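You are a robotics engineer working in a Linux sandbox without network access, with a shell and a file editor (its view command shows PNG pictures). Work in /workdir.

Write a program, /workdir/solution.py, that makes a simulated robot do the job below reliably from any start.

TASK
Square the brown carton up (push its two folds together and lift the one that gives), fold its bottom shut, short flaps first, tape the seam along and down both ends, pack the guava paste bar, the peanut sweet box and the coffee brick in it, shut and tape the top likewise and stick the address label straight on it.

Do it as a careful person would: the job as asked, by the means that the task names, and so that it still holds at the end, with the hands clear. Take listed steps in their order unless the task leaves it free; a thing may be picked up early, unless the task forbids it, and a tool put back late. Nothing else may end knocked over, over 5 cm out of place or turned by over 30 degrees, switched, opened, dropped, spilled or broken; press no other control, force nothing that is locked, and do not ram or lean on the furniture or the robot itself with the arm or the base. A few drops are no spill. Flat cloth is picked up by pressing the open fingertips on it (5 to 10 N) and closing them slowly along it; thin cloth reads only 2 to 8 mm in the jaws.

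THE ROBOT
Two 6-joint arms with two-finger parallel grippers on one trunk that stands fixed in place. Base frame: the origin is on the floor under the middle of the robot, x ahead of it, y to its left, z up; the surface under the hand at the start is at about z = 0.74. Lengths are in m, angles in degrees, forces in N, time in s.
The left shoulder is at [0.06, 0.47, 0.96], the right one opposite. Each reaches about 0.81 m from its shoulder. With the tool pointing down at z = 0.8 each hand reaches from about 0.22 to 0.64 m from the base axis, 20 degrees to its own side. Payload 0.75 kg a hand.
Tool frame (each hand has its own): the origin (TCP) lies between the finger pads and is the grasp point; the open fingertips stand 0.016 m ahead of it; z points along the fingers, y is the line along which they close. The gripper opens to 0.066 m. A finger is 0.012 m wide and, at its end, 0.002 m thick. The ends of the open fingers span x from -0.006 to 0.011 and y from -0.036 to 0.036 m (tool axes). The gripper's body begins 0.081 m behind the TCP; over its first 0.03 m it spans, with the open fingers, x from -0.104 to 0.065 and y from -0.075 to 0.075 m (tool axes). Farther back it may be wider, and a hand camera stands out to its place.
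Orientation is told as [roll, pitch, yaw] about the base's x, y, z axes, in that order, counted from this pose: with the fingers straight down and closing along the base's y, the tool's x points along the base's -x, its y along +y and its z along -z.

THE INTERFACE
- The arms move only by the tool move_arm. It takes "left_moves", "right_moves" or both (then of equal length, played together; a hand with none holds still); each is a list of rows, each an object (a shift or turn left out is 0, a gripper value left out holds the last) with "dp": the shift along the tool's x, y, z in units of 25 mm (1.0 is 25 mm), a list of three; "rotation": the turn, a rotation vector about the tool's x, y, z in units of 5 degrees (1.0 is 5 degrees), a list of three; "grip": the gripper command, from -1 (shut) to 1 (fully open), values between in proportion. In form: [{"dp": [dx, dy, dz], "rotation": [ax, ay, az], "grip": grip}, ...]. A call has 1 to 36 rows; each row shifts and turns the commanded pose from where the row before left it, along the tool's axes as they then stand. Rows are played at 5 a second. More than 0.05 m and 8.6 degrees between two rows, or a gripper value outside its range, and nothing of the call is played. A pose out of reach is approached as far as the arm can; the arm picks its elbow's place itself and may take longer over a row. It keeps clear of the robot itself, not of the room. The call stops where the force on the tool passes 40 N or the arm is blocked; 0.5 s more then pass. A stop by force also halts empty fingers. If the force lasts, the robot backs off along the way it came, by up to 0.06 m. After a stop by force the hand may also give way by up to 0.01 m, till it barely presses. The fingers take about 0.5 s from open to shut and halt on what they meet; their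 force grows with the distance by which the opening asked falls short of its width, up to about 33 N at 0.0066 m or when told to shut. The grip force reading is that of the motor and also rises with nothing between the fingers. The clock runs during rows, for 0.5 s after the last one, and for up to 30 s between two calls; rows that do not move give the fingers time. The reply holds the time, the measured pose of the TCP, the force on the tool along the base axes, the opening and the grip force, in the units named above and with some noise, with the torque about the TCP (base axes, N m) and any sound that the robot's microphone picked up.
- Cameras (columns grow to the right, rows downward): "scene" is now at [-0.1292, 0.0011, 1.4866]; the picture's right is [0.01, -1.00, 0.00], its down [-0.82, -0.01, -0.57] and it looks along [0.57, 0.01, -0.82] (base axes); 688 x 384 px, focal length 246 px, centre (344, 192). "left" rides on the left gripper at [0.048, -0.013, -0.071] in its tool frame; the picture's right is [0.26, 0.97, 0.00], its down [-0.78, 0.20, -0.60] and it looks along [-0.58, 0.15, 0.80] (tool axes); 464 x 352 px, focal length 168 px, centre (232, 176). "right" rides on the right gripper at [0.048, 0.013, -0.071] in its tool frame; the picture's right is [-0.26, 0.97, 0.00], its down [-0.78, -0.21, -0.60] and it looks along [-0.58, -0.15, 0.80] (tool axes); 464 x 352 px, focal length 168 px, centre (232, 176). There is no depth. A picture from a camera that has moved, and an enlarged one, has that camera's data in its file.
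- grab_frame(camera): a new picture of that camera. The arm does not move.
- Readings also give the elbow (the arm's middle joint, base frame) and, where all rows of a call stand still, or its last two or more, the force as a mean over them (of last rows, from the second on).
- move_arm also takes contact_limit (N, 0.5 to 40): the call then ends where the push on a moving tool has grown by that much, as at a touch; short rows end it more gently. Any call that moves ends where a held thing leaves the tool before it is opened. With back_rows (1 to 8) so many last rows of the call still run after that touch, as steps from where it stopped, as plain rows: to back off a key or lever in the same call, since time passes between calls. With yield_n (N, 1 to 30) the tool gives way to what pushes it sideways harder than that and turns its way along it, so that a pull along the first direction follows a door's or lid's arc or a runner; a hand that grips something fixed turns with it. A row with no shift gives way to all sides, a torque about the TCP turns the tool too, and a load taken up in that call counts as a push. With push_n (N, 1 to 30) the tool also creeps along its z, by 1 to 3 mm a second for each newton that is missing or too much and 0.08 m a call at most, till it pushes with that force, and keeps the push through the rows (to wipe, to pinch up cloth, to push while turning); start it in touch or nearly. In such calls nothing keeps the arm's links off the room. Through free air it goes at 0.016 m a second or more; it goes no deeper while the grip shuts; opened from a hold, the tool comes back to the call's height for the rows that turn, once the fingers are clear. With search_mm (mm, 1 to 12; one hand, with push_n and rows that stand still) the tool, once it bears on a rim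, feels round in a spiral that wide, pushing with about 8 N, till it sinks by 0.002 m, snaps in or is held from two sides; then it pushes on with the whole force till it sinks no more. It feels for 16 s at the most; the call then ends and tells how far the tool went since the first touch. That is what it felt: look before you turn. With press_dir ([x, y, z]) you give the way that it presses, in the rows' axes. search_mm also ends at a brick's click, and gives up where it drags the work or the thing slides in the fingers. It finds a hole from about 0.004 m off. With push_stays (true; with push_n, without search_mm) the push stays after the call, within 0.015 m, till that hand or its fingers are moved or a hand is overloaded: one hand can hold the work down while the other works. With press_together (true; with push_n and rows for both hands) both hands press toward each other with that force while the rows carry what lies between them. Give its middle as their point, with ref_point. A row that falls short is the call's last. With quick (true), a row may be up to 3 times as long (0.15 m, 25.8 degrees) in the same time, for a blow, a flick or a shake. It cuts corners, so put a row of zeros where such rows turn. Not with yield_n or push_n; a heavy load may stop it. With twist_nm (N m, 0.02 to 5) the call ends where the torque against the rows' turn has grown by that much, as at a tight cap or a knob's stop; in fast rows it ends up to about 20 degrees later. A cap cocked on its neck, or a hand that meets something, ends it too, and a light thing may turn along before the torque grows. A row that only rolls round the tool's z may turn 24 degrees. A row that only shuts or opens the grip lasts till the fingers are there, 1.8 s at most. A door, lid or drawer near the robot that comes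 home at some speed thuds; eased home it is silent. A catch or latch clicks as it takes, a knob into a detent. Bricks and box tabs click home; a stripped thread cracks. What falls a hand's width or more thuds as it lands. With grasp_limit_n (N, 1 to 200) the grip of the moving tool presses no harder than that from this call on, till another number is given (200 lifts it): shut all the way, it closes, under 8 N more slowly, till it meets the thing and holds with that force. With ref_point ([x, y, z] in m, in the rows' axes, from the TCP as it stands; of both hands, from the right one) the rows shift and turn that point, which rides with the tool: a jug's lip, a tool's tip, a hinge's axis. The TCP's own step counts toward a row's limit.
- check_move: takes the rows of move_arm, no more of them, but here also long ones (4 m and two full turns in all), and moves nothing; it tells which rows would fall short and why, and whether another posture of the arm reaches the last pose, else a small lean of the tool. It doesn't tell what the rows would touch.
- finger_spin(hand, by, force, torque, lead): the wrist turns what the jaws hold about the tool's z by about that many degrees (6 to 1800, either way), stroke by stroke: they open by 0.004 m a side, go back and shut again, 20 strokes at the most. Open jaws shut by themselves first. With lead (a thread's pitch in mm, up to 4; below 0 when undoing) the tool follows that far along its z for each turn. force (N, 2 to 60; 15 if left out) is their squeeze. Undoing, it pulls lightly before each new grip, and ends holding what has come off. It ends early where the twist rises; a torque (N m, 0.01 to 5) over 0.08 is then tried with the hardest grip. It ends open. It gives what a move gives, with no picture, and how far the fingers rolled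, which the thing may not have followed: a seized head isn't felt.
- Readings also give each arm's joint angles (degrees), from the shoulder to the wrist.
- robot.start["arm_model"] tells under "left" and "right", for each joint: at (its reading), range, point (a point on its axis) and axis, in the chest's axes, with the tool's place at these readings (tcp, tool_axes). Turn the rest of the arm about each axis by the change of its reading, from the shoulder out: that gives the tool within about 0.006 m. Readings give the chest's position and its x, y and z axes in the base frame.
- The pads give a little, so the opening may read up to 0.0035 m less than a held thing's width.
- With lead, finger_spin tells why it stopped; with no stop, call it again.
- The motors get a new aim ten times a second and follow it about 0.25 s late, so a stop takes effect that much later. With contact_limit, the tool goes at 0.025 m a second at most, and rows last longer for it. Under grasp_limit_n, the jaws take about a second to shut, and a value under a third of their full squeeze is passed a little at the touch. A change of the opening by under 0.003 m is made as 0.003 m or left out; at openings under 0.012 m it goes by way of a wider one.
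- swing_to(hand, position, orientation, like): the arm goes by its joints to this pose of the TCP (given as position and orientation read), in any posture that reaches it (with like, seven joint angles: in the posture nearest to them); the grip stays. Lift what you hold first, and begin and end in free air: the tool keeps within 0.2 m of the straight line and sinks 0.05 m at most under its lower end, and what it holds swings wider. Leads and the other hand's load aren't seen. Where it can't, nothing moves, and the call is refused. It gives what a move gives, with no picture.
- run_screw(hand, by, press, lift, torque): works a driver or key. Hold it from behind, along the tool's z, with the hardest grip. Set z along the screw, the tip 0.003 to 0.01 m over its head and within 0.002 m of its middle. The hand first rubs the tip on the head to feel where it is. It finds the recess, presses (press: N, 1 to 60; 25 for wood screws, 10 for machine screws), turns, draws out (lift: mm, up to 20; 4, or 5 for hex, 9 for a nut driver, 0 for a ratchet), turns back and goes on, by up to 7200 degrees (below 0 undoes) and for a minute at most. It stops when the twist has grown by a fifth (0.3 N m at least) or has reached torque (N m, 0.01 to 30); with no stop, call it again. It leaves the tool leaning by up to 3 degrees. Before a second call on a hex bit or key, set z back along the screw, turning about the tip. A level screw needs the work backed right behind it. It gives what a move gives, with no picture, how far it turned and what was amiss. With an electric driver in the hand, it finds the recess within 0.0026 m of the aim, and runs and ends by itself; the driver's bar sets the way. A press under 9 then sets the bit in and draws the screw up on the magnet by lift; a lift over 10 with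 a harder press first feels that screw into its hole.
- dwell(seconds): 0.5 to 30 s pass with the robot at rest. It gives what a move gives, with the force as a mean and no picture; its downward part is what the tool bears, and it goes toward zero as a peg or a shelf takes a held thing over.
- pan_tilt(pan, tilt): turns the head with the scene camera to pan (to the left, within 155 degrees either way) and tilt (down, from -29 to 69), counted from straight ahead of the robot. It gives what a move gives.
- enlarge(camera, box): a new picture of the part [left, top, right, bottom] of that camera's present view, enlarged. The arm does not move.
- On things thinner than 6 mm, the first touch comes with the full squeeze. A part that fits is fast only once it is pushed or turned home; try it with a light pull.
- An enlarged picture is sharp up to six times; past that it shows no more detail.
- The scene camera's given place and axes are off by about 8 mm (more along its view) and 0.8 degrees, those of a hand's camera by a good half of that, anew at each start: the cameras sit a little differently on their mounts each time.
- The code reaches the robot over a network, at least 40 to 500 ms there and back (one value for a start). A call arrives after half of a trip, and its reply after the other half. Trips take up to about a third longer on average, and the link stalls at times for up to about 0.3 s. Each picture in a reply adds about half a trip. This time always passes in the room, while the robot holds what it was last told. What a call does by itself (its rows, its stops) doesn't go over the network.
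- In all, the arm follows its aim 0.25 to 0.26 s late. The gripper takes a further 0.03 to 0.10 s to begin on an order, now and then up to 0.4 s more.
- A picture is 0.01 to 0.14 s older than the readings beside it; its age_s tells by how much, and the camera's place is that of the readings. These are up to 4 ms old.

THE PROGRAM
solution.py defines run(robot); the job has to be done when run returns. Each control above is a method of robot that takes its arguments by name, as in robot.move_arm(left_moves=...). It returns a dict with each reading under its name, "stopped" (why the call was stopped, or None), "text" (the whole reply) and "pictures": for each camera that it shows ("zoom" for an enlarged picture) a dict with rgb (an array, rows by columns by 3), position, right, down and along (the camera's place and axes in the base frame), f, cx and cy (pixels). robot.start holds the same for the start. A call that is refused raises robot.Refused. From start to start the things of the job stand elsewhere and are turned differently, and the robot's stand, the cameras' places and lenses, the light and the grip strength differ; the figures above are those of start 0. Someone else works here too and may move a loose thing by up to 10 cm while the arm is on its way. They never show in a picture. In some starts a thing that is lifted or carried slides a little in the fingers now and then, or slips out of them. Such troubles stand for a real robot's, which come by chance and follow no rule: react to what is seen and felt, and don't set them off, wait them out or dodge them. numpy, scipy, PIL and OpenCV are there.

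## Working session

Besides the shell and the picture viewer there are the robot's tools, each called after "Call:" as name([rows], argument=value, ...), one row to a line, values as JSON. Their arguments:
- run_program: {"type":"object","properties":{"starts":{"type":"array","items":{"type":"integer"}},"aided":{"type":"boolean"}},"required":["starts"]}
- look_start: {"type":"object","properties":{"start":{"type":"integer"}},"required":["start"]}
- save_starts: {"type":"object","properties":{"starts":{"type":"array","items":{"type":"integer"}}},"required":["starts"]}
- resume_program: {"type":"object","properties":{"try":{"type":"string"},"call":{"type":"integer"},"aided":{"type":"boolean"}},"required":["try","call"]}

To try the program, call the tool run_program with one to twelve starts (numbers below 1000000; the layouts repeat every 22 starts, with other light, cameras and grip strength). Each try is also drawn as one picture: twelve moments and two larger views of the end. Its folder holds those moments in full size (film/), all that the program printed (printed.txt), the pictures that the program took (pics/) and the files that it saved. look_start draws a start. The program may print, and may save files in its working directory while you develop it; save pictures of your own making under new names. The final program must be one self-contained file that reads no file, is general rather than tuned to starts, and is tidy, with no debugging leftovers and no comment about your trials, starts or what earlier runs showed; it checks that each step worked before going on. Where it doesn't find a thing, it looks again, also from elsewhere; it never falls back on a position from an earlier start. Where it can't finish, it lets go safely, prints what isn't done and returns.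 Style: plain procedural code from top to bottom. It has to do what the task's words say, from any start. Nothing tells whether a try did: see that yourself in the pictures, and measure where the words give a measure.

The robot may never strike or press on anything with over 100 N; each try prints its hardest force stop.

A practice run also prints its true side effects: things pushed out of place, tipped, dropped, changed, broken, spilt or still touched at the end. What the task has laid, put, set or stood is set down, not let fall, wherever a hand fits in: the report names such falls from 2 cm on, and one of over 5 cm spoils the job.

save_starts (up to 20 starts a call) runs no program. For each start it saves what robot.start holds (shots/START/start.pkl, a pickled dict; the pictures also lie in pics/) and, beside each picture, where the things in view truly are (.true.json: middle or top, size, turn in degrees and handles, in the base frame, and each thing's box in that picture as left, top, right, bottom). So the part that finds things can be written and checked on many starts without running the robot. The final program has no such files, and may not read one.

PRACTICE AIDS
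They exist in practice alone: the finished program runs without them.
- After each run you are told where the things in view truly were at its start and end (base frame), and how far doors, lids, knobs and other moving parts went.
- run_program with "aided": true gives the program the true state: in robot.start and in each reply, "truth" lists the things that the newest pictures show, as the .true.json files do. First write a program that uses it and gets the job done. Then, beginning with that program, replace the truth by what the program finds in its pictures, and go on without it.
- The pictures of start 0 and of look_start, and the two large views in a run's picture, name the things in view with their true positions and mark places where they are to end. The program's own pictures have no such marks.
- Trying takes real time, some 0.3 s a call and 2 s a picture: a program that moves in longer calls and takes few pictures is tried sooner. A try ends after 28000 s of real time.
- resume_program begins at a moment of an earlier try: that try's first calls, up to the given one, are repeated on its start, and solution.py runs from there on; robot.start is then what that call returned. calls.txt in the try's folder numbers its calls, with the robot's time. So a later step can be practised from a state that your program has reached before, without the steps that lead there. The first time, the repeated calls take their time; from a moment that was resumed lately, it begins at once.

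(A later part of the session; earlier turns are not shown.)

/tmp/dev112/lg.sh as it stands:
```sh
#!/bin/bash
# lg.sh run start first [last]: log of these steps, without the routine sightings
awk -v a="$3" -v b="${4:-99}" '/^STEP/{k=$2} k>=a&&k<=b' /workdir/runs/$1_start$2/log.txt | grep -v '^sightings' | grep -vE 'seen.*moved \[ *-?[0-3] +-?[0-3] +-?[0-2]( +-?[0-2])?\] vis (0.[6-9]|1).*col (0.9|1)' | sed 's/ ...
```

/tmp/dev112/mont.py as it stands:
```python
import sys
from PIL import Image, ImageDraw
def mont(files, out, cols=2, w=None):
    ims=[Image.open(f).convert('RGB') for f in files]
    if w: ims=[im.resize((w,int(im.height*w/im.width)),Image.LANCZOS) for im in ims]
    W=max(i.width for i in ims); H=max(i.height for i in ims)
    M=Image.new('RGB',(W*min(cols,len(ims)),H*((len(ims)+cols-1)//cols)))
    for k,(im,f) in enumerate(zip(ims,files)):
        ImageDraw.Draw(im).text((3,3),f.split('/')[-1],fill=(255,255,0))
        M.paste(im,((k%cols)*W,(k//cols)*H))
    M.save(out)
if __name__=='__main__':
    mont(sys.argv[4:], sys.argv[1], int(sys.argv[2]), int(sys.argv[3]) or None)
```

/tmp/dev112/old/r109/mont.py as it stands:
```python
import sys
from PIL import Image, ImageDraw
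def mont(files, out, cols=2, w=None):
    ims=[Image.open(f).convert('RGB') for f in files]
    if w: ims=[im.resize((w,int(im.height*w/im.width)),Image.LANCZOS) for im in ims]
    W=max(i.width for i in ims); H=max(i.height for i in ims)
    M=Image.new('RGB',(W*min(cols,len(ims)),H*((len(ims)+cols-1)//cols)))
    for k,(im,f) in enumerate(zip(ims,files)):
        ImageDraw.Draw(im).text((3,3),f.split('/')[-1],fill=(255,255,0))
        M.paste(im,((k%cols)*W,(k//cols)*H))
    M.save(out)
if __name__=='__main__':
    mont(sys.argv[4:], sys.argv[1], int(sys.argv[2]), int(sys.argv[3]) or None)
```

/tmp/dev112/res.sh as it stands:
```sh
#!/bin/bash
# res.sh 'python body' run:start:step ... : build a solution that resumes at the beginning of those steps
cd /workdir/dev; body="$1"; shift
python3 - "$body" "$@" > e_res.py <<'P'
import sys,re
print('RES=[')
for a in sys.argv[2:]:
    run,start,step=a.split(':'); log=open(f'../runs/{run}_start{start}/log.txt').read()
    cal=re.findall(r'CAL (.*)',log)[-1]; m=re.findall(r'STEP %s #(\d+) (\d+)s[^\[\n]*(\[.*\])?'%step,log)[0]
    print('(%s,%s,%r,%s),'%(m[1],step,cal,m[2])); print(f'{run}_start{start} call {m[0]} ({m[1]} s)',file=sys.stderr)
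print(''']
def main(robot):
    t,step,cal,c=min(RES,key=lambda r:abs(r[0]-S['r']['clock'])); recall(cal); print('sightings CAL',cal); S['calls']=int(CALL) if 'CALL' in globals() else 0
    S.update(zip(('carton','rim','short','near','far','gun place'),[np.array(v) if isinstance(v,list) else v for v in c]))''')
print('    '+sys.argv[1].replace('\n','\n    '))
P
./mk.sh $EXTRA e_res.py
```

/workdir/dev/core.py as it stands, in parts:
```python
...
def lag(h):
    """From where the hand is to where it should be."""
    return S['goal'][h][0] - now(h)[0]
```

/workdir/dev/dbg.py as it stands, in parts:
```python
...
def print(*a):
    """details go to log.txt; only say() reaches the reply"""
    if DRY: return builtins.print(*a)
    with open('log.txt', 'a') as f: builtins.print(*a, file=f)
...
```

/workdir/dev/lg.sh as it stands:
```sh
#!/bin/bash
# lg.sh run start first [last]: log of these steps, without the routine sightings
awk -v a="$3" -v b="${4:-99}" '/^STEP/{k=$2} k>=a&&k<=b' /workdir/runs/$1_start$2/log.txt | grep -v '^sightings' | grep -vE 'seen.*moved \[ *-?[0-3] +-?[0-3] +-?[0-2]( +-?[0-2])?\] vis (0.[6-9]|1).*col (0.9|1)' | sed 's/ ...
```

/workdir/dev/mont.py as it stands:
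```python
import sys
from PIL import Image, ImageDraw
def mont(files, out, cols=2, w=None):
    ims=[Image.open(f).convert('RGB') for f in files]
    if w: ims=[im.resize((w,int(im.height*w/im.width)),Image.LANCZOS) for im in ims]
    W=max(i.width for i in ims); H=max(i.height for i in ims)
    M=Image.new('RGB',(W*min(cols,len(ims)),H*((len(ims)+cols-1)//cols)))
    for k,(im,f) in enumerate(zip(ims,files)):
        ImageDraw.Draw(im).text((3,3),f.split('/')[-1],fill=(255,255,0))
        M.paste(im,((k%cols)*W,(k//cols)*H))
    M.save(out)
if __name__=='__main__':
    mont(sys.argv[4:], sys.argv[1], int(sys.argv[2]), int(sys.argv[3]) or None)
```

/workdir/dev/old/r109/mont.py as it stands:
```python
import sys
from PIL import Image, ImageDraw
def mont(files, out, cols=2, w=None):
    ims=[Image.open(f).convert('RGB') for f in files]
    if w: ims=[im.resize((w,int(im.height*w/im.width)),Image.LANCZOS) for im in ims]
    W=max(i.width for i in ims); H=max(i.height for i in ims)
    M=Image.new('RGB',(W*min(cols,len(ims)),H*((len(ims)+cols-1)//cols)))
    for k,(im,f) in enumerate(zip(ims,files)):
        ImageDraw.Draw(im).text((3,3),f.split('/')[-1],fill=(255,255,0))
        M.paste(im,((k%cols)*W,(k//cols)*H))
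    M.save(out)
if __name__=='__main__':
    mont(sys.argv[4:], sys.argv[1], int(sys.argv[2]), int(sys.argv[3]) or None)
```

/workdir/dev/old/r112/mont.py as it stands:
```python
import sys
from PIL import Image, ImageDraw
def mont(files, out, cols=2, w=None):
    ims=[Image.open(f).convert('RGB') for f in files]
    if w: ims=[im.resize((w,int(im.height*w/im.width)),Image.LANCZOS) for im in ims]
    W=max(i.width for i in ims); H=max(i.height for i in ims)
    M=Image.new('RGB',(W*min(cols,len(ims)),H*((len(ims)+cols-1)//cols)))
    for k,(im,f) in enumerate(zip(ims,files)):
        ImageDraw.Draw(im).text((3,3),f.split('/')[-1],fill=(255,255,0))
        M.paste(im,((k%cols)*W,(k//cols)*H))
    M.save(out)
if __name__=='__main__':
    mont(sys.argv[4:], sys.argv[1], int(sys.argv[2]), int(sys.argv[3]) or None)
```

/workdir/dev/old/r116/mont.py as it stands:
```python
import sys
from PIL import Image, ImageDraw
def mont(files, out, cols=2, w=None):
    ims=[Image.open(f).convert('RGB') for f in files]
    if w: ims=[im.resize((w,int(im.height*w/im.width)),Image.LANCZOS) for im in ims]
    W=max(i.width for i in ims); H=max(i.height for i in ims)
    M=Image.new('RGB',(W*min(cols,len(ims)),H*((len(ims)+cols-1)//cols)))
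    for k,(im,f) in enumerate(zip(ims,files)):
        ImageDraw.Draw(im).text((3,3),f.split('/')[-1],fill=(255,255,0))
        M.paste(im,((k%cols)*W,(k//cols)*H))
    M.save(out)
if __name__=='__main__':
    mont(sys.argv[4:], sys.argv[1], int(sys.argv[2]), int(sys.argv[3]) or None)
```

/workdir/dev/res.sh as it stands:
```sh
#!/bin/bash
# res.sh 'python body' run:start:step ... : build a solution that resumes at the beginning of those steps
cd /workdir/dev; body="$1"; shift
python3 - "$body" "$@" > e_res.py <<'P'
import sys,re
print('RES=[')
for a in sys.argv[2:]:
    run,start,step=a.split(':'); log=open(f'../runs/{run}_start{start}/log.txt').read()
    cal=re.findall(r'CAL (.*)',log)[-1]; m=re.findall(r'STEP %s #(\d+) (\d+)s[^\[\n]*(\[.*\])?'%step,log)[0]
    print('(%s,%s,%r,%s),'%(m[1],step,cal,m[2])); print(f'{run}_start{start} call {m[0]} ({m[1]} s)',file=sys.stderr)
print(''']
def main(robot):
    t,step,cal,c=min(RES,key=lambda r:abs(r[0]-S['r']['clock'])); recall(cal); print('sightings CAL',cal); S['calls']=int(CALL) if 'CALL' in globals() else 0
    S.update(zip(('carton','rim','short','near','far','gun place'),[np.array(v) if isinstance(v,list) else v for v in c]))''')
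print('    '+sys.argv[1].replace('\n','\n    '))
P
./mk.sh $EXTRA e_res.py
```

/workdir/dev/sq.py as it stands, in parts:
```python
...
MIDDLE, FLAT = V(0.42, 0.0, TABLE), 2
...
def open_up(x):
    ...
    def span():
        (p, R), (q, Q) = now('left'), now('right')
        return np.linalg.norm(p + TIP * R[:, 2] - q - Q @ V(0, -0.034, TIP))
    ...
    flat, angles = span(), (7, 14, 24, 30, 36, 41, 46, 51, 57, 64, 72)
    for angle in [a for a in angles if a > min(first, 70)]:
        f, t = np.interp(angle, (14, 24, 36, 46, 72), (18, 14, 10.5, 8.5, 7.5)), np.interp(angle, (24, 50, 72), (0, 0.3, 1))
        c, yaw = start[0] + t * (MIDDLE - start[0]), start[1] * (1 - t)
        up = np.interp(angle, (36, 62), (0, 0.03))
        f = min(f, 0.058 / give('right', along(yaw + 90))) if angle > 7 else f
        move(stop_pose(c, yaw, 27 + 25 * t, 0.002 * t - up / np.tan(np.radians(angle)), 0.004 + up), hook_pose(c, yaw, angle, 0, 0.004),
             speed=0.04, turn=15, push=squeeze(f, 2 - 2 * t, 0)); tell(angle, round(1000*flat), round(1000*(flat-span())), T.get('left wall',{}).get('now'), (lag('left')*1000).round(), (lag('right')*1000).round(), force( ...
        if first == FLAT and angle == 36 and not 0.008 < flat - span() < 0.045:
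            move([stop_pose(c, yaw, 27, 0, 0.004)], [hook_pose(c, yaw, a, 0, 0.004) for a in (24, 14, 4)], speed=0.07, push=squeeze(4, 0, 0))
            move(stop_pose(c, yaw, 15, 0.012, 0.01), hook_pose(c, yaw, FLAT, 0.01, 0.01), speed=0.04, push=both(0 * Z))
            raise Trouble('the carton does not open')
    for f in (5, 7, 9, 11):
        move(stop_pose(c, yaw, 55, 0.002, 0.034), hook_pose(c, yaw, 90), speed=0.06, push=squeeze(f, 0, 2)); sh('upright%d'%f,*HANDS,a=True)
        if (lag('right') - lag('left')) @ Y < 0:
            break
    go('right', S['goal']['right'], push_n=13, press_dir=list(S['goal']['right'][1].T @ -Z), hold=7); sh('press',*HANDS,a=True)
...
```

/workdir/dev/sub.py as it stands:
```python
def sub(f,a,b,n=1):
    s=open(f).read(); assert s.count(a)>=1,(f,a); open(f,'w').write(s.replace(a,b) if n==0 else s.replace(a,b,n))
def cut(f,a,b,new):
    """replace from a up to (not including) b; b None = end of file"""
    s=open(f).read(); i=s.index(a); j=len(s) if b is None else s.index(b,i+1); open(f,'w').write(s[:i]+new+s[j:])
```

Call:
run_program(starts=[3005,3003,3010,1004], aided=true)

```text
start 3005: the program ran to its end; ended at 924 s after 655 calls; force stops 0; side effects: none; picture: runs/152_start3005/film.png
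truly, at the start (base frame, m): guava paste bar middle [0.297, 0.402, 0.759], turned 87.0 degrees; brown carton inside top [0.405, 0.11, 0.828], turned -90.0 degrees; peanut sweet box middle [0.451, 0.366, 0.759], turned -149.0 degrees; coffee brick middle [0.603, 0.367, 0.761], turned -43.0 degrees; address label middle [0.525, -0.43, 0.815], turned -90.0 degrees; brown carton back bottom flap middle [0.356, -0.06, 0.752], turned to 0.0 degrees (shut 90.0, open 0.0); brown carton back wall middle [0.45, -0.06, 0.752], turned to 178.0 degrees (shut 90.0, open 0.0); brown carton front bottom flap middle [0.356, 0.11, 0.742], turned to 0.0 degrees (shut 90.0, open 0.0); brown carton left bottom flap middle [0.36, 0.145, 0.749], turned to 0.0 degrees (shut 90.0, open 0.0); brown carton left wall middle [0.45, 0.145, 0.749], turned to 2.0 degrees (shut 90.0, open 0.0); brown carton back top flap middle [0.544, -0.06, 0.752], turned to 0.0 degrees (shut 90.0, open 0.0); brown carton left top flap middle [0.54, 0.145, 0.749], turned to 0.0 degrees (shut 90.0, open 0.0); red tape gun middle [0.449, -0.276, 0.769], turned 2.0 degrees; brown carton front top flap middle [0.544, 0.11, 0.742], turned to 0.0 degrees (shut 90.0, open 0.0)
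truly, at the end (base frame, m): brown carton middle [0.46, 0.041, 0.792], turned -23.0 degrees; guava paste bar middle [0.516, -0.061, 0.766], turned 66.0 degrees; brown carton inside top [0.426, -0.039, 0.748], turned -23.0 degrees; peanut sweet box middle [0.354, 0.006, 0.766], turned 66.0 degrees; coffee brick middle [0.434, -0.026, 0.764], turned 67.0 degrees; address label middle [0.418, -0.072, 0.845], turned -112.0 degrees; label feeder middle [0.551, -0.43, 0.777], turned -90.0 degrees; red tape gun middle [0.445, -0.275, 0.769], turned 2.0 degrees
truly, parts that move: brown carton back bottom flap turns from 90 (shut) to 0 (open) degrees: 0 at the start, -0.1 to 90.3 on the way, 90 at the end; brown carton back wall turns from 90 (shut) to 0 (open) degrees: 178 at the start, 45 to 178 on the way, 90.2 at the end; brown carton front bottom flap turns from 90 (shut) to 0 (open) degrees: 0 at the start, 0 to 90.3 on the way, 90 at the end; brown carton left bottom flap turns from 90 (shut) to 0 (open) degrees: 0 at the start, 0 to 143.8 on the way, 89.7 at the end; brown carton left wall turns from 90 (shut) to 0 (open) degrees: 2 at the start, 2 to 135 on the way, 89.8 at the end; brown carton back top flap turns from 90 (shut) to 0 (open) degrees: 0 at the start, -1 to 90.3 on the way, 90.2 at the end; brown carton left top flap turns from 90 (shut) to 0 (open) degrees: 0 at the start, 0 to 128.1 on the way, 89.9 at the end; brown carton front top flap turns from 90 (shut) to 0 (open) degrees: 0 at the start, -1.4 to 90.3 on the way, 90.2 at the end
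ALL DONE 923s

start 3003: the program ran to its end; ended at 947 s after 652 calls; force stops 0; side effects: none; picture: runs/152_start3003/film.png
truly, at the start (base frame, m): guava paste bar middle [0.347, 0.32, 0.759], turned -57.0 degrees; brown carton inside top [0.394, 0.102, 0.828], turned -99.0 degrees; peanut sweet box middle [0.452, 0.329, 0.759], turned 97.0 degrees; coffee brick middle [0.564, 0.356, 0.761], turned -80.0 degrees; address label middle [0.635, -0.432, 0.815], turned -101.0 degrees; brown carton back bottom flap middle [0.318, -0.058, 0.752], turned to 0.0 degrees (shut 90.0, open 0.0); brown carton back wall middle [0.411, -0.073, 0.752], turned to 178.0 degrees (shut 90.0, open 0.0); brown carton left bottom flap middle [0.355, 0.144, 0.749], turned to 0.0 degrees (shut 90.0, open 0.0); brown carton front bottom flap middle [0.346, 0.11, 0.742], turned to 0.0 degrees (shut 90.0, open 0.0); brown carton back top flap middle [0.503, -0.089, 0.752], turned to 0.0 degrees (shut 90.0, open 0.0); brown carton left wall middle [0.444, 0.129, 0.749], turned to 2.0 degrees (shut 90.0, open 0.0); brown carton front top flap middle [0.531, 0.079, 0.742], turned to 0.0 degrees (shut 90.0, open 0.0); brown carton left top flap middle [0.533, 0.114, 0.749], turned to 0.0 degrees (shut 90.0, open 0.0); red tape gun middle [0.427, -0.281, 0.769], turned 2.0 degrees; leaflet middle [0.723, 0.114, 0.873], turned -89.0 degrees
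truly, at the end (base frame, m): brown carton middle [0.468, 0.036, 0.792], turned -23.0 degrees; guava paste bar middle [0.52, -0.059, 0.766], turned -116.0 degrees; brown carton inside top [0.434, -0.043, 0.748], turned -23.0 degrees; peanut sweet box middle [0.357, 0.004, 0.766], turned 66.0 degrees; coffee brick middle [0.438, -0.027, 0.764], turned 67.0 degrees; address label middle [0.426, -0.075, 0.845], turned -113.0 degrees; red tape gun middle [0.43, -0.28, 0.769], turned 1.0 degrees; label feeder middle [0.661, -0.437, 0.777], turned -101.0 degrees
truly, parts that move: brown carton back bottom flap turns from 90 (shut) to 0 (open) degrees: 0 at the start, 0 to 90.3 on the way, 90 at the end; brown carton back wall turns from 90 (shut) to 0 (open) degrees: 178 at the start, 45 to 178 on the way, 90 at the end; brown carton left bottom flap turns from 90 (shut) to 0 (open) degrees: 0 at the start, 0 to 143.8 on the way, 89.7 at the end; brown carton front bottom flap turns from 90 (shut) to 0 (open) degrees: 0 at the start, 0 to 90.3 on the way, 90 at the end; brown carton back top flap turns from 90 (shut) to 0 (open) degrees: 0 at the start, -1.1 to 90.3 on the way, 90.2 at the end; brown carton left wall turns from 90 (shut) to 0 (open) degrees: 2 at the start, 2 to 135 on the way, 90 at the end; brown carton front top flap turns from 90 (shut) to 0 (open) degrees: 0 at the start, -1.5 to 90.3 on the way, 90.2 at the end; brown carton left top flap turns from 90 (shut) to 0 (open) degrees: 0 at the start, 0 to 130 on the way, 89.9 at the end
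ALL DONE 946s

start 3010: the program ran to its end; ended at 1139 s after 681 calls; force stops 0; side effects: none; picture: runs/152_start3010/film.png
truly, at the start (base frame, m): guava paste bar middle [0.41, 0.29, 0.759], turned -177.0 degrees; brown carton inside top [0.379, 0.059, 0.828], turned -92.0 degrees; peanut sweet box middle [0.601, 0.38, 0.759], turned 136.0 degrees; coffee brick middle [0.697, 0.156, 0.761], turned -80.0 degrees; address label middle [0.548, -0.488, 0.815], turned -121.0 degrees; brown carton back bottom flap middle [0.324, -0.109, 0.752], turned to 0.0 degrees (shut 90.0, open 0.0); brown carton back wall middle [0.417, -0.112, 0.752], turned to 178.0 degrees (shut 90.0, open 0.0); brown carton left bottom flap middle [0.335, 0.096, 0.749], turned to 0.0 degrees (shut 90.0, open 0.0); brown carton left wall middle [0.425, 0.093, 0.749], turned to 2.0 degrees (shut 90.0, open 0.0); brown carton front bottom flap middle [0.33, 0.061, 0.742], turned to 0.0 degrees (shut 90.0, open 0.0); brown carton back top flap middle [0.511, -0.116, 0.752], turned to 0.0 degrees (shut 90.0, open 0.0); brown carton left top flap middle [0.515, 0.089, 0.749], turned to 0.0 degrees (shut 90.0, open 0.0); brown carton front top flap middle [0.517, 0.054, 0.742], turned to 0.0 degrees (shut 90.0, open 0.0); red tape gun middle [0.485, -0.306, 0.769], turned 6.0 degrees
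truly, at the end (base frame, m): brown carton middle [0.473, 0.037, 0.792], turned -25.0 degrees; guava paste bar middle [0.523, -0.067, 0.766], turned 65.0 degrees; brown carton inside top [0.436, -0.042, 0.748], turned -25.0 degrees; peanut sweet box middle [0.37, 0.002, 0.766], turned -115.0 degrees; coffee brick middle [0.446, -0.029, 0.764], turned 66.0 degrees; address label middle [0.423, -0.076, 0.845], turned -114.0 degrees; label feeder middle [0.57, -0.502, 0.777], turned -121.0 degrees; red tape gun middle [0.478, -0.306, 0.769], turned 6.0 degrees
truly, parts that move: brown carton back bottom flap turns from 90 (shut) to 0 (open) degrees: 0 at the start, 0 to 90.5 on the way, 90 at the end; brown carton back wall turns from 90 (shut) to 0 (open) degrees: 178 at the start, 45 to 178 on the way, 90 at the end; brown carton left bottom flap turns from 90 (shut) to 0 (open) degrees: 0 at the start, -0.1 to 144.5 on the way, 89.7 at the end; brown carton left wall turns from 90 (shut) to 0 (open) degrees: 2 at the start, 2 to 135 on the way, 90 at the end; brown carton front bottom flap turns from 90 (shut) to 0 (open) degrees: 0 at the start, -0.8 to 90.4 on the way, 90 at the end; brown carton back top flap turns from 90 (shut) to 0 (open) degrees: 0 at the start, -1.3 to 90.3 on the way, 89.9 at the end; brown carton left top flap turns from 90 (shut) to 0 (open) degrees: 0 at the start, -0.1 to 127.9 on the way, 89.9 at the end; brown carton front top flap turns from 90 (shut) to 0 (open) degrees: 0 at the start, -1.5 to 90.3 on the way, 90.2 at the end
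TROUBLE #337 581s a move was cut short (stopped in row 4 (left hand): the held thing left the tool) | pack:1490 pick:1431
ALL DONE 1137s

start 1004: the program ran to its end; ended at 1197 s after 679 calls; force stops 0; side effects: none; picture: runs/152_start1004/film.png
truly, at the start (base frame, m): guava paste bar middle [0.367, 0.407, 0.759], turned 110.0 degrees; brown carton inside top [0.426, 0.087, 0.828], turned -97.0 degrees; peanut sweet box middle [0.501, 0.428, 0.759], turned 81.0 degrees; coffee brick middle [0.641, 0.323, 0.761], turned -129.0 degrees; address label middle [0.456, -0.474, 0.815], turned -66.0 degrees; brown carton left bottom flap middle [0.385, 0.128, 0.749], turned to 0.0 degrees (shut 90.0, open 0.0); brown carton back bottom flap middle [0.357, -0.075, 0.752], turned to 0.0 degrees (shut 90.0, open 0.0); brown carton left wall middle [0.475, 0.117, 0.749], turned to 2.0 degrees (shut 90.0, open 0.0); brown carton front bottom flap middle [0.377, 0.093, 0.742], turned to 0.0 degrees (shut 90.0, open 0.0); brown carton back wall middle [0.45, -0.087, 0.752], turned to 178.0 degrees (shut 90.0, open 0.0); brown carton left top flap middle [0.564, 0.106, 0.749], turned to 0.0 degrees (shut 90.0, open 0.0); brown carton front top flap middle [0.564, 0.07, 0.742], turned to 0.0 degrees (shut 90.0, open 0.0); brown carton back top flap middle [0.543, -0.098, 0.752], turned to 0.0 degrees (shut 90.0, open 0.0)
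truly, at the end (base frame, m): brown carton middle [0.469, 0.043, 0.792], turned -24.0 degrees; guava paste bar middle [0.518, -0.058, 0.766], turned 65.0 degrees; brown carton inside top [0.433, -0.036, 0.748], turned -24.0 degrees; peanut sweet box middle [0.37, -0.001, 0.766], turned 73.0 degrees; coffee brick middle [0.445, -0.023, 0.764], turned -114.0 degrees; address label middle [0.426, -0.076, 0.845], turned -113.0 degrees; label feeder middle [0.48, -0.464, 0.777], turned -66.0 degrees
truly, parts that move: brown carton left bottom flap turns from 90 (shut) to 0 (open) degrees: 0 at the start, 0 to 144.2 on the way, 89.7 at the end; brown carton back bottom flap turns from 90 (shut) to 0 (open) degrees: 0 at the start, 0 to 90.4 on the way, 90 at the end; brown carton left wall turns from 90 (shut) to 0 (open) degrees: 2 at the start, 2 to 135 on the way, 89.7 at the end; brown carton front bottom flap turns from 90 (shut) to 0 (open) degrees: 0 at the start, 0 to 90.4 on the way, 90 at the end; brown carton back wall turns from 90 (shut) to 0 (open) degrees: 178 at the start, 45 to 178 on the way, 90.3 at the end; brown carton left top flap turns from 90 (shut) to 0 (open) degrees: 0 at the start, 0 to 128 on the way, 89.9 at the end; brown carton front top flap turns from 90 (shut) to 0 (open) degrees: 0 at the start, -1.5 to 90.3 on the way, 90.2 at the end; brown carton back top flap turns from 90 (shut) to 0 (open) degrees: 0 at the start, -4 to 90.3 on the way, 90.2 at the end
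TROUBLE #78 123s the carton's corner is not between the fingers | square:893 open_up:870
ALL DONE 1195s
```

```bash
cd /workdir/dev; grep -hE "^(onflat|slid)" ../runs/152_start*/log.txt | cut -c1-130; grep -E "  stop:|^lean54" ../runs/152_start*/log.txt | sed -E 's/.*152_start//; s/ +/ /g; s/ in\[.*//; s/(\|[lr]) [0-9-]+ [0-9-]+ [0-9-]+/\1/g' | cut -c1-150; W=170 ./lg.sh 152 1004 1 1 | sed -n '/squeezed/,$p' | head -42 | cut -c1-150; grep -h "tape \[" ../runs/152_start*/log.txt | awk 'NF<6' | tr -d '\n'
```

```text
onflat 71s |l 446 183 767 lag 1,-2,9 F-5,3,8 |r 402 -133 772 lag 0,0,5 F-4,-3,10  in[396, 102, 828] -100.0 
slid 75s |l 409 183 767 lag -23,-2,9 F10,0,9 |r 349 -132 772 lag -17,-0,5 F8,0,9  in[359, 105, 828] -102.0 
onflat 95s |l 400 180 768 lag 1,1,8 F-3,3,11 |r 344 -133 771 lag 2,0,6 F-6,-6,16  in[347, 103, 829] -101.0 
slid 97s |l 392 180 767 lag -7,-0,9 F2,1,8 |r 336 -132 772 lag -4,-1,5 F2,-2,10  in[341, 105, 828] -101.0 
onflat 68s |l 457 193 769 lag -1,0,8 F-0,1,9 |r 459 -124 771 lag 1,-0,5 F-3,-3,9  in[406, 110, 829] -90.0 
slid 70s |l 445 200 768 lag -6,4,9 F1,0,15 |r 471 -114 772 lag -5,1,5 F-8,-8,9  in[401, 113, 828] -87.0 
onflat 87s |l 419 141 768 lag 1,-1,8 F-3,3,8 |r 414 -180 769 lag 1,2,7 F-4,-3,9  in[381, 59, 830] -92.0 
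slid 89s |l 435 151 769 lag -11,-2,7 F1,-0,8 |r 403 -169 769 lag -7,1,8 F-0,-4,10  in[390, 70, 830] -97.0 
1004/log.txt:lean54 794s |l lag 3,1,-0 F-7,4,7 w30.7 |r lag 4,-2,-1 F-9,-4,6 w31.0 btf=38 ltf=95 rtf=97
1004/log.txt:lean54 799s |l lag 4,0,-3 F-9,5,8 w12.2 |r lag 6,-1,-4 F-9,-6,10 w10.9 btf=53 rtf=88
1004/log.txt:lean54 801s |l lag -2,-1,-3 F6,-2,-3 w43.8 |r lag 1,1,-4 F9,5,-4 w43.8 btf=28 ltf=92
3003/log.txt:lean54 618s |l lag 2,2,-1 F-10,4,7 w30.4 |r lag 4,-4,-0 F-10,-5,10 w30.5 btf=38 ltf=95 rtf=96
3003/log.txt:lean54 622s |l lag 5,2,-3 F-10,7,9 w10.5 |r lag 5,-3,-3 F-7,-3,10 w10.6 btf=52
3003/log.txt:lean54 624s |l lag -1,2,-3 F10,-5,-3 w44.4 |r lag -0,-1,-2 F10,5,-2 w43.7 btf=27 ltf=94 rtf=94
3005/log.txt:lean54 596s |l lag 4,3,-2 F-10,5,8 w30.6 |r lag 5,-2,-0 F-8,-3,6 w30.3 btf=37 ltf=95 rtf=96
3005/log.txt:lean54 601s |l lag 5,2,-4 F-11,7,10 w10.5 |r lag 5,-2,-2 F-10,-6,10 w12.2 btf=52 rtf=93
3005/log.txt:lean54 602s |l lag 1,3,-3 F5,-3,-2 w43.5 |r lag 2,-2,-2 F8,6,-4 w43.9 btf=29 ltf=94 rtf=93
3010/log.txt: stop: row 4 (left hand): the held thing left the tool
3010/log.txt:lean54 748s |l lag 3,-0,0 F-10,3,7 w30.8 |r lag 3,-2,1 F-7,-4,6 w30.8 btf=36 ltf=96 rtf=96
3010/log.txt:lean54 753s |l lag 3,-0,-2 F-10,6,10 w12.4 |r lag 5,-2,-0 F-8,-5,6 w12.4 btf=47 ltf=93 rtf=95
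3010/log.txt:lean54 754s |l lag -1,-3,-2 F10,-6,-3 w44.3 |r lag 1,-0,-1 F9,4,-3 w44.3 btf=25 ltf=93 rtf=92
squeezed 98s |l 491 203 762 lag -0,3,-2 F-4,18,13 |r 471 -207 768 lag -5,-8,3 F-0,-17,5 in[424, 90, 828] -96.0 
 7 408 1 2.0 [-1. 4. -3.] [-3. -7. 6.] [ 1. 17. 8.] [ 5. -10. -7.] [ 34. 30. 106. -10. 24. 123.] 18.0
 14 408 1 2.0 [-1. 4. -3.] [ 0. -4. 9.] [-0. 18. 8.] [ 1. -15. -7.] [ 34. 28. 105. -9. 27. 122.] 18.0
 24 408 3 2.0 [-1. 4. -3.] [-4. 7. 10.] [ 4. 11. 9.] [ -3. -18. -6.] [ 36. 26. 103. -4. 30. 102.] 14.0
 30 408 6 2.0 [-5. -1. -4.] [-6. 8. 8.] [10. 10. 2.] [ 1. -12. -4.] [ 36. 24. 102. -0. 30. 89.] 12.2
 36 408 35 2.0 [ -4. 7. -12.] [-2. -2. 7.] [9. 4. 2.] [ 0. -8. -4.] [ 37. 23. 102. 4. 31. 74.] 10.5
 41 408 50 2.0 [ -5. 5. -10.] [-1. -3. 7.] [8. 4. 2.] [-0. -8. -6.] [ 37. 22. 102. 9. 31. 62.] 9.5
 46 408 65 2.0 [-5. 4. -9.] [-2. -3. 6.] [9. 3. 1.] [ 2. -6. -4.] [ 37. 21. 102. 14. 32. 49.] 8.5
 51 408 81 2.0 [-5. 3. -9.] [-1. -4. 6.] [7. 3. 1.] [ 1. -6. -5.] [ 36. 20. 101. 20. 33. 36.] 8.3
 57 408 98 2.0 [ -6. 1. -10.] [ 3. -7. 8.] [10. 3. 1.] [ 6. 2. -4.] [ 36. 19. 102. 25. 35. 24.] 8.1
 64 408 108 2.0 [ -7. -1. -10.] [ 4. -6. 8.] [ 8. 3. -1.] [ 6. 0. -5.] [ 36. 17. 104. 25. 35. 23.] 7.8
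 72 408 113 2.0 [-13. -5. -14.] [ 2. -4. 11.] [ 4. 8. 11.] [ 8. 1. -5.] [ 37. 14. 106. 25. 35. 23.] 7.5
upright5 118s |l 435 145 800 lag -15,-6,-15 F2,7,16 |r 441 -126 904 lag -25,26,11 F-5,-21,1 in[406, 150, 863] -94.0 
upright7 119s |l 435 145 800 lag -15,-7,-15 F2,10,15 |r 441 -126 904 lag -25,25,11 F-4,-21,2 in[406, 150, 863] -94.0 
upright9 120s |l 436 145 799 lag -16,-7,-14 F-0,12,16 |r 441 -126 904 lag -25,25,11 F-4,-22,0 in[406, 150, 863] -94.0 
upright11 121s |l 436 146 800 lag -16,-7,-15 F5,13,16 |r 442 -125 904 lag -26,24,11 F-2,-23,3 in[406, 151, 863] -94.0 
press 123s |l 435 146 799 lag -15,-7,-14 F1,12,13 |r 435 -105 871 lag -19,4,45 F1,-11,3 in[405, 150, 862] -94.0 
TROUBLE #78 123s the carton's corner is not between the fingers | square:893 open_up:870
at 123s |l 435 146 799 lag -15,-7,-14 F1,12,13 |r 435 -105 871 lag -19,4,45 F1,-11,3 
 seen brown1 scene [433 145 -5 1] moved [28 4 -5 -1] vis 0.98 col 0.98 spilt 0.00
 seen red3 scene [ 594 -280 -7] moved [1 5 3] vis 0.99 col 0.95 spilt 0.06
 seen red1 scene [375 401 109] moved [ 2 -3 4] vis 0.95 col 0.97 spilt 0.00
 seen orange1 scene [508 421 80] moved [-1 -2 5] vis 0.97 col 0.96 spilt 0.00
 seen green1 scene [648 315 49] moved [-1 1 4] vis 0.87 col 0.91 spilt 0.00
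 room [ 0.433 0.146 -5.178 -0.945] [0.025 0.041] [ 0.433 0.146 -5.178] [0.025 0.041]
 room [ 0.433 0.146 -5.178 -0.945] [0.025 0.041] [ 0.433 0.146 -5.178] [0.025 0.041]
table 156s |l 446 286 757 lag -0,-1,4 F2,-2,3 |r 430 -157 767 lag 2,2,4 F1,1,3 
squeezed 160s |l 446 279 758 lag -1,-2,2 F2,19,6 |r 434 -134 768 lag -2,-11,3 F2,-12,9 in[385, 159, 829] -95.0 
 7 412 0 5.7 [-1. -1. 1.] [-0. -8. 8.] [ 2. 18. 5.] [ 5. -9. -8.] [ 44. 33. 101. -15. 28. 135.] 18.0
 14 412 1 12.4 [-0. -0. 2.] [ 3. -6. 9.] [ 2. 16. 4.] [ -0. -14. -6.] [ 44. 30. 100. -14. 31. 134.] 18.0
 24 412 7 21.2 [-0. 0. 2.] [-4. 2. 7.] [-0. 13. 6.] [ -0. -12. -3.] [ 46. 29. 98. -10. 33. 114.] 14.0
 30 412 13 28.2 [-2. -6. 1.] [-4. -3. 4.] [ 1. 13. 3.] [ 6. -3. -1.] [ 45. 27. 98. -6. 32. 100.] 12.2
 36 412 22 34.3 [-5. -9. 1.] [-1. -5. 3.] [ 2. 13. 6.] [ 4. -3. 1.] [45. 25. 98. -1. 32. 86.] 10.5
 41 412 38 42.8 [-1. -7. 5.] [-3. -3. 1.] [ 2. 12. -7.] [ 4. -2. 2.] [45. 24. 98. 3. 32. 73.] 9.5
 46 412 47 48.2 [ -6. -12. 3.] [-3. -1. 2.] [ 3. 12. -7.] [-0. -6. 2.] [44. 23. 98. 9. 32. 60.] 8.5
 51 412 71 59.0 [-3. -5. 3.] [-4. -3. -4.] [ 2. 9. -8.] [ 0. -7. 3.] [43. 22. 98. 16. 33. 45.] 8.3
 57 412 85 66.8 [-3. -5. 4.] [-8. -3. -7.] [-3. 11. -1.] [ 4. -3. 6.] [ 41. 20. 101. 22. 34. 30.] 8.1
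 64 412 88 68.2 [ -6. -10. 7.] [-8. -0. -5.] [-0. 11. -4.] [ 5. -6. 4.] [ 39. 17. 103. 23. 35. 27.] 7.8
 72 412 100 75.1 [-3. -9. 9.] [-5. -3. -5.] [-5. 12. -3.] [ 5. -4. 5.] [ 37. 14. 106. 25. 35. 23.] 7.5
upright5 180s |l 417 140 777 lag 3,-1,8 F1,4,-1 |r 427 -96 922 lag -11,-5,-7 F-1,-6,8 lw=94 in[372, 0, 842] -88.0 
press 183s |l 416 140 777 lag 4,-1,8 F1,2,-0 |r 426 -89 922 lag -10,-11,-7 F-2,-5,14 lw=97 in[371, 0, 842] -88.0 
over 198s |r 424 21 881 lag -1,5,5 F-2,-3,7 lw=135 in[375, -1, 828] -88.0 
   tape [0.235 0.218]   tape [0.267 0.269]   tape [0.159 0.195]   tape [0.176 0.269]   tape [0.178 0.195]   tape [0.285 0.311]   tape [0.144 0.134]   tape [0.188 0.21 ]
```

```bash
cd /workdir/dev; sed -n '/^STEP 1/,/^squeezed/p' ../runs/152_start1004/log.txt | head -14 | cut -c1-170; ls ../runs/152_start1004/ | grep -E "s0[0-4].*png"; echo; grep -hE "^table" ../runs/145_start*/log.txt ../runs/137_start*/log.txt ../runs/152_start*/log.txt | awk '{split($8,a,","); split($15,b,","); printf "%s/%s ", a[3], b[3]}'; echo; grep -hE "^   7 [0-9]+ " ../runs/145_start*/log.txt ../runs/137_start*/log.txt ../runs/152_start*/log.txt | awk '{printf "%s ", $2}'; echo; grep -hE "^   36 [0-9]+ " ../runs/145_start*/log.txt ../runs/137_start*/log.txt ../runs/152_start*/log.txt | awk '{printf "%s ", $3}'; python3 mont.py /tmp/m.png 2 688 $(ls ../runs/152_start1004/s0[0-4]*.png | head -4)
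```

```text
STEP 1 #38 72s squaring the carton up []
   seen brown1 scene [474  75  -7   1] moved [ 7  6  8 -1] vis 0.98 col 0.98 spilt 0.00
   seen brown1 scene [475  76  -7  -1] moved [ 0  1  0 -2] vis 0.98 col 0.98 spilt 0.00
   seen red3 scene [ 593 -280   -7] moved [0 5 3] vis 0.99 col 0.95 spilt 0.06
   seen red3 scene [ 594 -280   -7] moved [0 0 0] vis 0.99 col 0.95 spilt 0.06
   seen red1 scene [374 400 110] moved [ 1 -3  5] vis 0.95 col 0.97 spilt 0.00
   seen red1 scene [374 401 110] moved [0 0 0] vis 0.95 col 0.97 spilt 0.00
   seen orange1 scene [508 421  80] moved [-1 -2  5] vis 0.97 col 0.96 spilt 0.00
   seen orange1 scene [509 421  79] moved [0 0 0] vis 0.97 col 0.95 spilt 0.00
   seen green1 scene [648 315  48] moved [-1  1  3] vis 0.88 col 0.92 spilt 0.00
   seen green1 scene [648 315  49] moved [0 0 0] vis 0.88 col 0.92 spilt 0.00
   room [ 0.475  0.076 -6.797 -1.042] [0.02  0.022] [ 0.475  0.076 -6.797] [0.02  0.022]
   room [ 0.475  0.076 -6.797 -1.042] [0.02  0.022] [ 0.475  0.076 -6.797] [0.02  0.022]
   seen stays brown1 scene [475  76  -7  -1] moved [0 0 0 0] vis 0.98 col 0.98 spilt 0.00
s01_table.png
s02_trouble.png
s03_table.png
s04_stand.png

2/4 3/3 2/2 3/5 4/5 6/6 4/5 4/3 2/4 4/4 6/6 3/4 4/5 6/6 6/6 3/4 2/5 3/5 3/6 2/3 4/4 2/3 2/3 6/6 2/4 4/5 4/5 3/3 3/4 4/4 2/3 1/4 4/5 
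418 420 420 413 420 421 420 419 416 420 414 420 420 421 420 420 416 417 418 418 421 421 419 413 421 419 418 420 408 412 418 421 420 
32 24 23 24 37 24 24 22 26 22 24 24 23 24 32 23 24 6 22 31 24 24 31 37 34 24 25 35 35 22 22 24 31 
```

View /tmp/m.png

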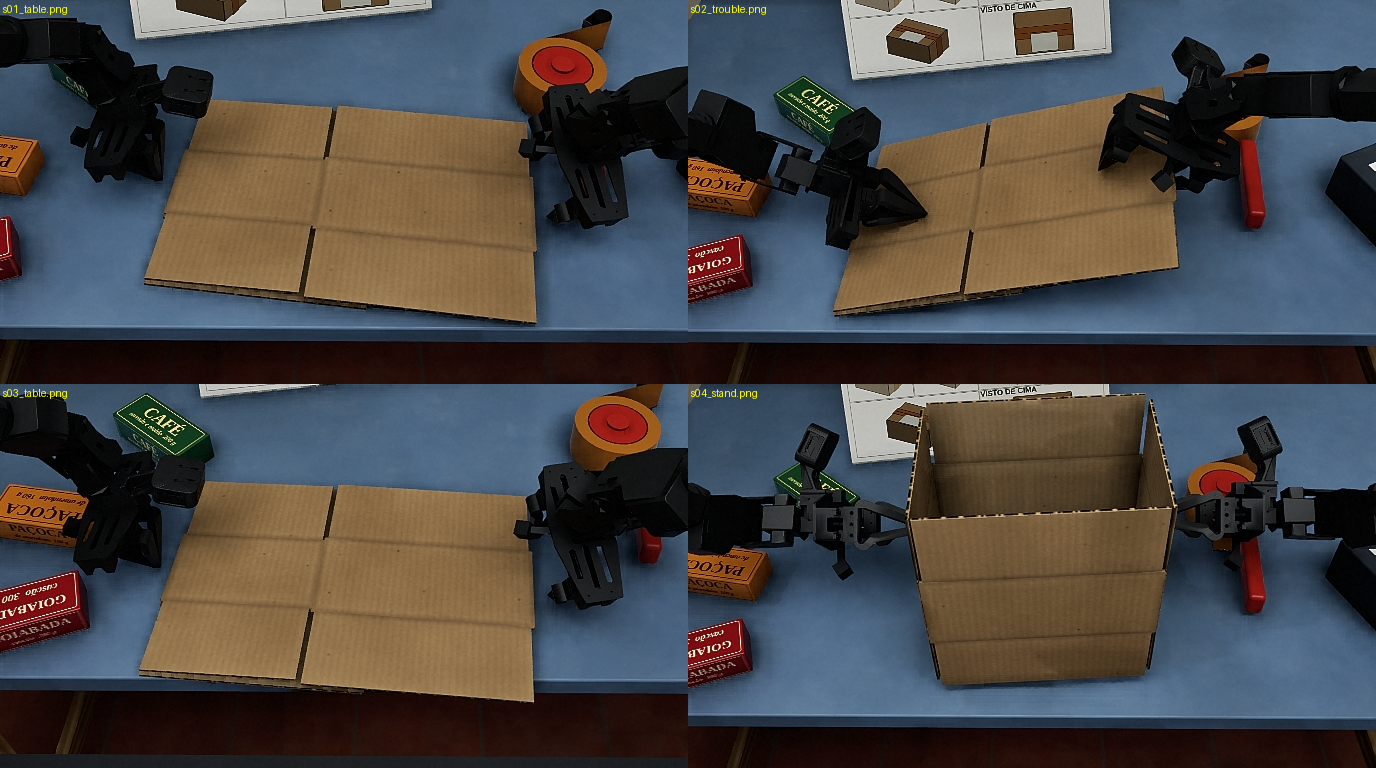

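```bash
cd /workdir/dev; python3 - <<'E'
import glob,re
for a in (24,30,36):
    out=[]
    for f in sorted(glob.glob('../runs/1[2-5][0-9]_start*/log.txt')):
        for l in open(f):
            m=re.match(r'\s+%d (\d+) (-?\d+) (\S+) \[([^\]]*)\]'%a,l)
            if m and m[3]!='None': out.append((round(float(m[4].split()[2]),1),float(m[3]),int(m[2])))
    good=[z for z,w,_ in out if w>a-12]; print(a,len(good),'good: left lag z',min(good),max(good),' others',[o for o in out if o[1]<=a-12])
E
```

```text
24 53 good: left lag z -1.4 4.1  others [(-0.6, 2.0, 2), (-3.0, 2.0, 3)]
30 53 good: left lag z -2.4 4.0  others [(-1.3, 2.1, 4), (-4.0, 2.0, 6)]
36 53 good: left lag z -4.1 4.0  others [(-1.7, 2.1, 6), (-12.0, 2.0, 35)]
```

```bash
cd /workdir/dev; python3 - <<'E'
from sub import *
sub('sq.py', "if first == FLAT and angle == 36 and not 0.008 < flat - span() < 0.045:", "if first == FLAT and angle == 36 and not (0.008 < flat - span() < 0.045 and lag('left')[2] > -0.008):")
E
./res.sh "real=robot.move_arm; cuts=[1]
class R:
    Refused=robot.Refused
    def __getattr__(s,k): return getattr(robot,k)
    def move_arm(s,**k):
        if cuts and len(k.get('left_moves',[]))>=19 and abs(k['left_moves'][0].get('grip',9)-(0.012/0.033-1))<1e-6:
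            cuts.pop(); r=real(**{n:v[:6] for n,v in k.items()}); return {**r,'stopped':'stopped in row 6 (right hand): the held thing left the tool'}
        return real(**k)
S['robot']=R(); do_steps(11,11)" 152:3005:11
```

```text
152_start3005 call 412 (584 s)
```

Call:
resume_program(try="152_start3005", call=412, aided=true)

```text
start 3005: the program ran to its end; ended at 678 s after 60 calls; force stops 0; side effects: none; picture: runs/153_start3005/film.png
truly, at the start (base frame, m): guava paste bar middle [0.297, 0.402, 0.759], turned 87.0 degrees; brown carton inside top [0.405, 0.11, 0.828], turned -90.0 degrees; peanut sweet box middle [0.451, 0.366, 0.759], turned -149.0 degrees; coffee brick middle [0.603, 0.367, 0.761], turned -43.0 degrees; address label middle [0.525, -0.43, 0.815], turned -90.0 degrees; brown carton back bottom flap middle [0.356, -0.06, 0.752], turned to 0.0 degrees (shut 90.0, open 0.0); brown carton back wall middle [0.45, -0.06, 0.752], turned to 178.0 degrees (shut 90.0, open 0.0); brown carton front bottom flap middle [0.356, 0.11, 0.742], turned to 0.0 degrees (shut 90.0, open 0.0); brown carton left bottom flap middle [0.36, 0.145, 0.749], turned to 0.0 degrees (shut 90.0, open 0.0); brown carton left wall middle [0.45, 0.145, 0.749], turned to 2.0 degrees (shut 90.0, open 0.0); brown carton back top flap middle [0.544, -0.06, 0.752], turned to 0.0 degrees (shut 90.0, open 0.0); brown carton left top flap middle [0.54, 0.145, 0.749], turned to 0.0 degrees (shut 90.0, open 0.0); red tape gun middle [0.449, -0.276, 0.769], turned 2.0 degrees; brown carton front top flap middle [0.544, 0.11, 0.742], turned to 0.0 degrees (shut 90.0, open 0.0)
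truly, at the end (base frame, m): brown carton middle [0.44, 0.037, 0.792], turned -28.0 degrees; guava paste bar middle [0.481, -0.068, 0.766], turned 67.0 degrees; coffee brick middle [0.405, -0.027, 0.764], turned 62.0 degrees; address label middle [0.525, -0.43, 0.815], turned -90.0 degrees; label feeder middle [0.551, -0.43, 0.777], turned -90.0 degrees; red tape gun middle [0.449, -0.28, 0.769], turned 1.0 degrees
truly, parts that move: brown carton back bottom flap turns from 90 (shut) to 0 (open) degrees: 0 at the start, 0 to 90.4 on the way, 90.1 at the end; brown carton back wall turns from 90 (shut) to 0 (open) degrees: 178 at the start, 45 to 178 on the way, 90 at the end; brown carton front bottom flap turns from 90 (shut) to 0 (open) degrees: 0 at the start, -0.2 to 90.3 on the way, 90 at the end; brown carton left bottom flap turns from 90 (shut) to 0 (open) degrees: 0 at the start, 0 to 143.9 on the way, 89.8 at the end; brown carton left wall turns from 90 (shut) to 0 (open) degrees: 2 at the start, 2 to 135 on the way, 90 at the end; brown carton back top flap turns from 90 (shut) to 0 (open) degrees: 0 at the start, -1.2 to 90.3 on the way, 52 at the end; brown carton left top flap turns from 90 (shut) to 0 (open) degrees: 0 at the start, 0 to 128.1 on the way, 87.5 at the end; brown carton front top flap turns from 90 (shut) to 0 (open) degrees: 0 at the start, -1.2 to 90.3 on the way, 52.1 at the end
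ALL DONE 678s
```

```bash
cd /workdir/dev; grep -E "stop:|^lean|TROUBLE|seen brown|fold90|longs" ../runs/153_start3005/log.txt | sed -E 's/ +/ /g; s/(\|[lr]) [0-9-]+ [0-9-]+ [0-9-]+/\1/g' | cut -c1-170; ls ../runs | tail -3; diff old/f151/sq.py sq.py; diff old/f151/flap.py flap.py
```

```text
 seen brown5 scene [428 1 -1] moved [1 0 0] vis 0.94 col 0.98 spilt 0.00
lean0 590s |l lag 0,-0,-0 F-5,4,1 w43.9 |r lag -0,-1,-1 F-6,-3,1 w43.9 ltf=77 rtf=77 br[501, 0, 792] -91.0 
lean0 592s |l lag -0,1,-0 F-5,6,2 w43.9 |r lag -1,-0,-1 F-5,-4,2 w43.9 ltf=77 rtf=77 br[501, 0, 792] -91.0 
lean0 594s |l lag 0,-0,-1 F-5,4,5 w30.9 |r lag 1,0,-0 F-5,-5,5 w30.6 ltf=98 rtf=98 br[501, 0, 792] -91.0 
lean54 597s |l lag 4,2,-2 F-10,4,7 w30.6 |r lag 4,-1,-0 F-8,-3,7 w30.6 btf=37 ltf=96 rtf=96 br[501, 0, 792] -91.0 
 stop: row 6 (right hand): the held thing left the tool
lean54 603s |l lag -1,2,-3 F-3,-0,14 w10.5 |r lag -1,-0,-1 F-8,-4,11 w12.2 btf=53 ltf=92 rtf=95 br[507, 0, 792] -91.0 
lean54 605s |l lag -7,1,-2 F9,-6,-1 w44.2 |r lag -6,-0,-1 F8,5,-3 w43.9 btf=29 ltf=95 rtf=95 br[507, 0, 792] -91.0 
lean35 606s |l lag -8,-4,2 F10,-6,-3 w44.5 |r lag -8,4,2 F10,4,-3 w44.2 btf=27 ltf=85 rtf=85 br[507, 0, 792] -91.0 
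lean30 608s |l lag -6,-5,0 F9,-5,-3 w44.5 |r lag -6,5,2 F7,4,-3 w44.2 btf=27 ltf=85 rtf=85 br[507, 0, 792] -91.0 
 seen brown5 scene [436 1 -1] moved [7 0 0] vis 0.98 col 0.98 spilt 0.00
 seen brown5 scene [413 -40 63] moved [3 0 0] vis 0.91 col 0.97 spilt 0.00
fold90 667s |l lag -1,2,-7 F1,-2,16 |r lag 0,-3,-5 F-2,-1,15 br[440, 37, 792] -28.0 
longs 678s br[440, 37, 792] -28.0 
152_start3005
152_start3010
153_start3005
46c46
<     move(**hands(start, 0.04), speed=0.05)
---
>     move(**hands(start, 0.024), speed=0.04, hold=1)
48c48
<     move(**hands(start, 0.014), speed=0.04, hold=6, **down); sh('onflat',*HANDS,a=True)
---
>     move(**hands(start, 0.022), hold=10, **down); sh('onflat',*HANDS,a=True)
50,52c50,52
<     move(**hands(start + 0.15 * (goal - start), 0.014), speed=0.03, push=drag, **down)
<     move(**hands(goal, 0.014), speed=0.04, hold=2, **down); sh('slid',*HANDS,a=True)
<     move(**hands(goal, 0.05), speed=0.05, push=both(0 * Z))
---
>     move(**hands(start + 0.15 * (goal - start), 0.022), speed=0.03, push=drag, **down)
>     move(**hands(goal, 0.022), speed=0.04, hold=2, **down); sh('slid',*HANDS,a=True)
>     move(**hands(goal, 0.058), speed=0.05, push=both(0 * Z))
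125c125
<         if first == FLAT and angle == 36 and not 0.008 < flat - span() < 0.045:
---
>         if first == FLAT and angle == 36 and not (0.008 < flat - span() < 0.045 and lag('left')[2] > -0.008):
62c62,65
<     lean(54, 0.012, hold=18)
---
>     for _ in range(2):
>         with suppress(Trouble):  # the hold ends early if the flap shifts in the jaws, which must not leave shut
>             lean(54, 0.012, hold=18, push=both(-4 * Z))
>             break
```

```bash
cd /workdir/dev; python3 - <<'E'
from sub import *
sub('flap.py', "# the hold ends early if the flap shifts in the jaws, which must not leave shut", "# the move ends early if the flap shifts in the jaws, and leaving with them shut would drag the carton")
E
python3 final.py; python3 -m py_compile ../solution.py; grep -nE "\b(tell|keep|sh|snap|seen|rolled|note|said|open|truth)\(|print\(|import |truth" ../solution.py; grep -n "#" ../solution.py | grep -v -- "-----" | cut -c1-200; mkdir -p old/f154; cp ../solution.py core.py cam.py see.py cal.py things.py sq.py turn.py flap.py tape.py pack.py label.py job.py old/f154/; md5sum ../solution.py
```

```text
unused ['run']
semicolons [5]
1624 lines, longest 163
7:import re
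8:from contextlib import suppress
9:import numpy as np
10:import cv2
11:from scipy.optimize import least_squares, minimize
12:from scipy.spatial.transform import Rotation as Rot
563:def same_print(A, B):
619:            pair = same_print(reference, P)
1621:            print('Stopped, because %s. Not done: %s.' % (trouble, ', '.join(name for name, *_ in STEPS[k:])))
1623:    print('The carton is packed, taped and labelled.')
686:        if side and 'carton' in S:  # shaded card would pass for orange
1081:        with suppress(Trouble):  # the move ends early if the flap shifts in the jaws, and leaving with them shut would drag the carton
1207:    for squeeze in (16, 200):  # eased for a moment, the grip lets the gun swing down to its rest against the hand
5d8b8dcbc32109168b3a4199378fbc89  ../solution.py
```

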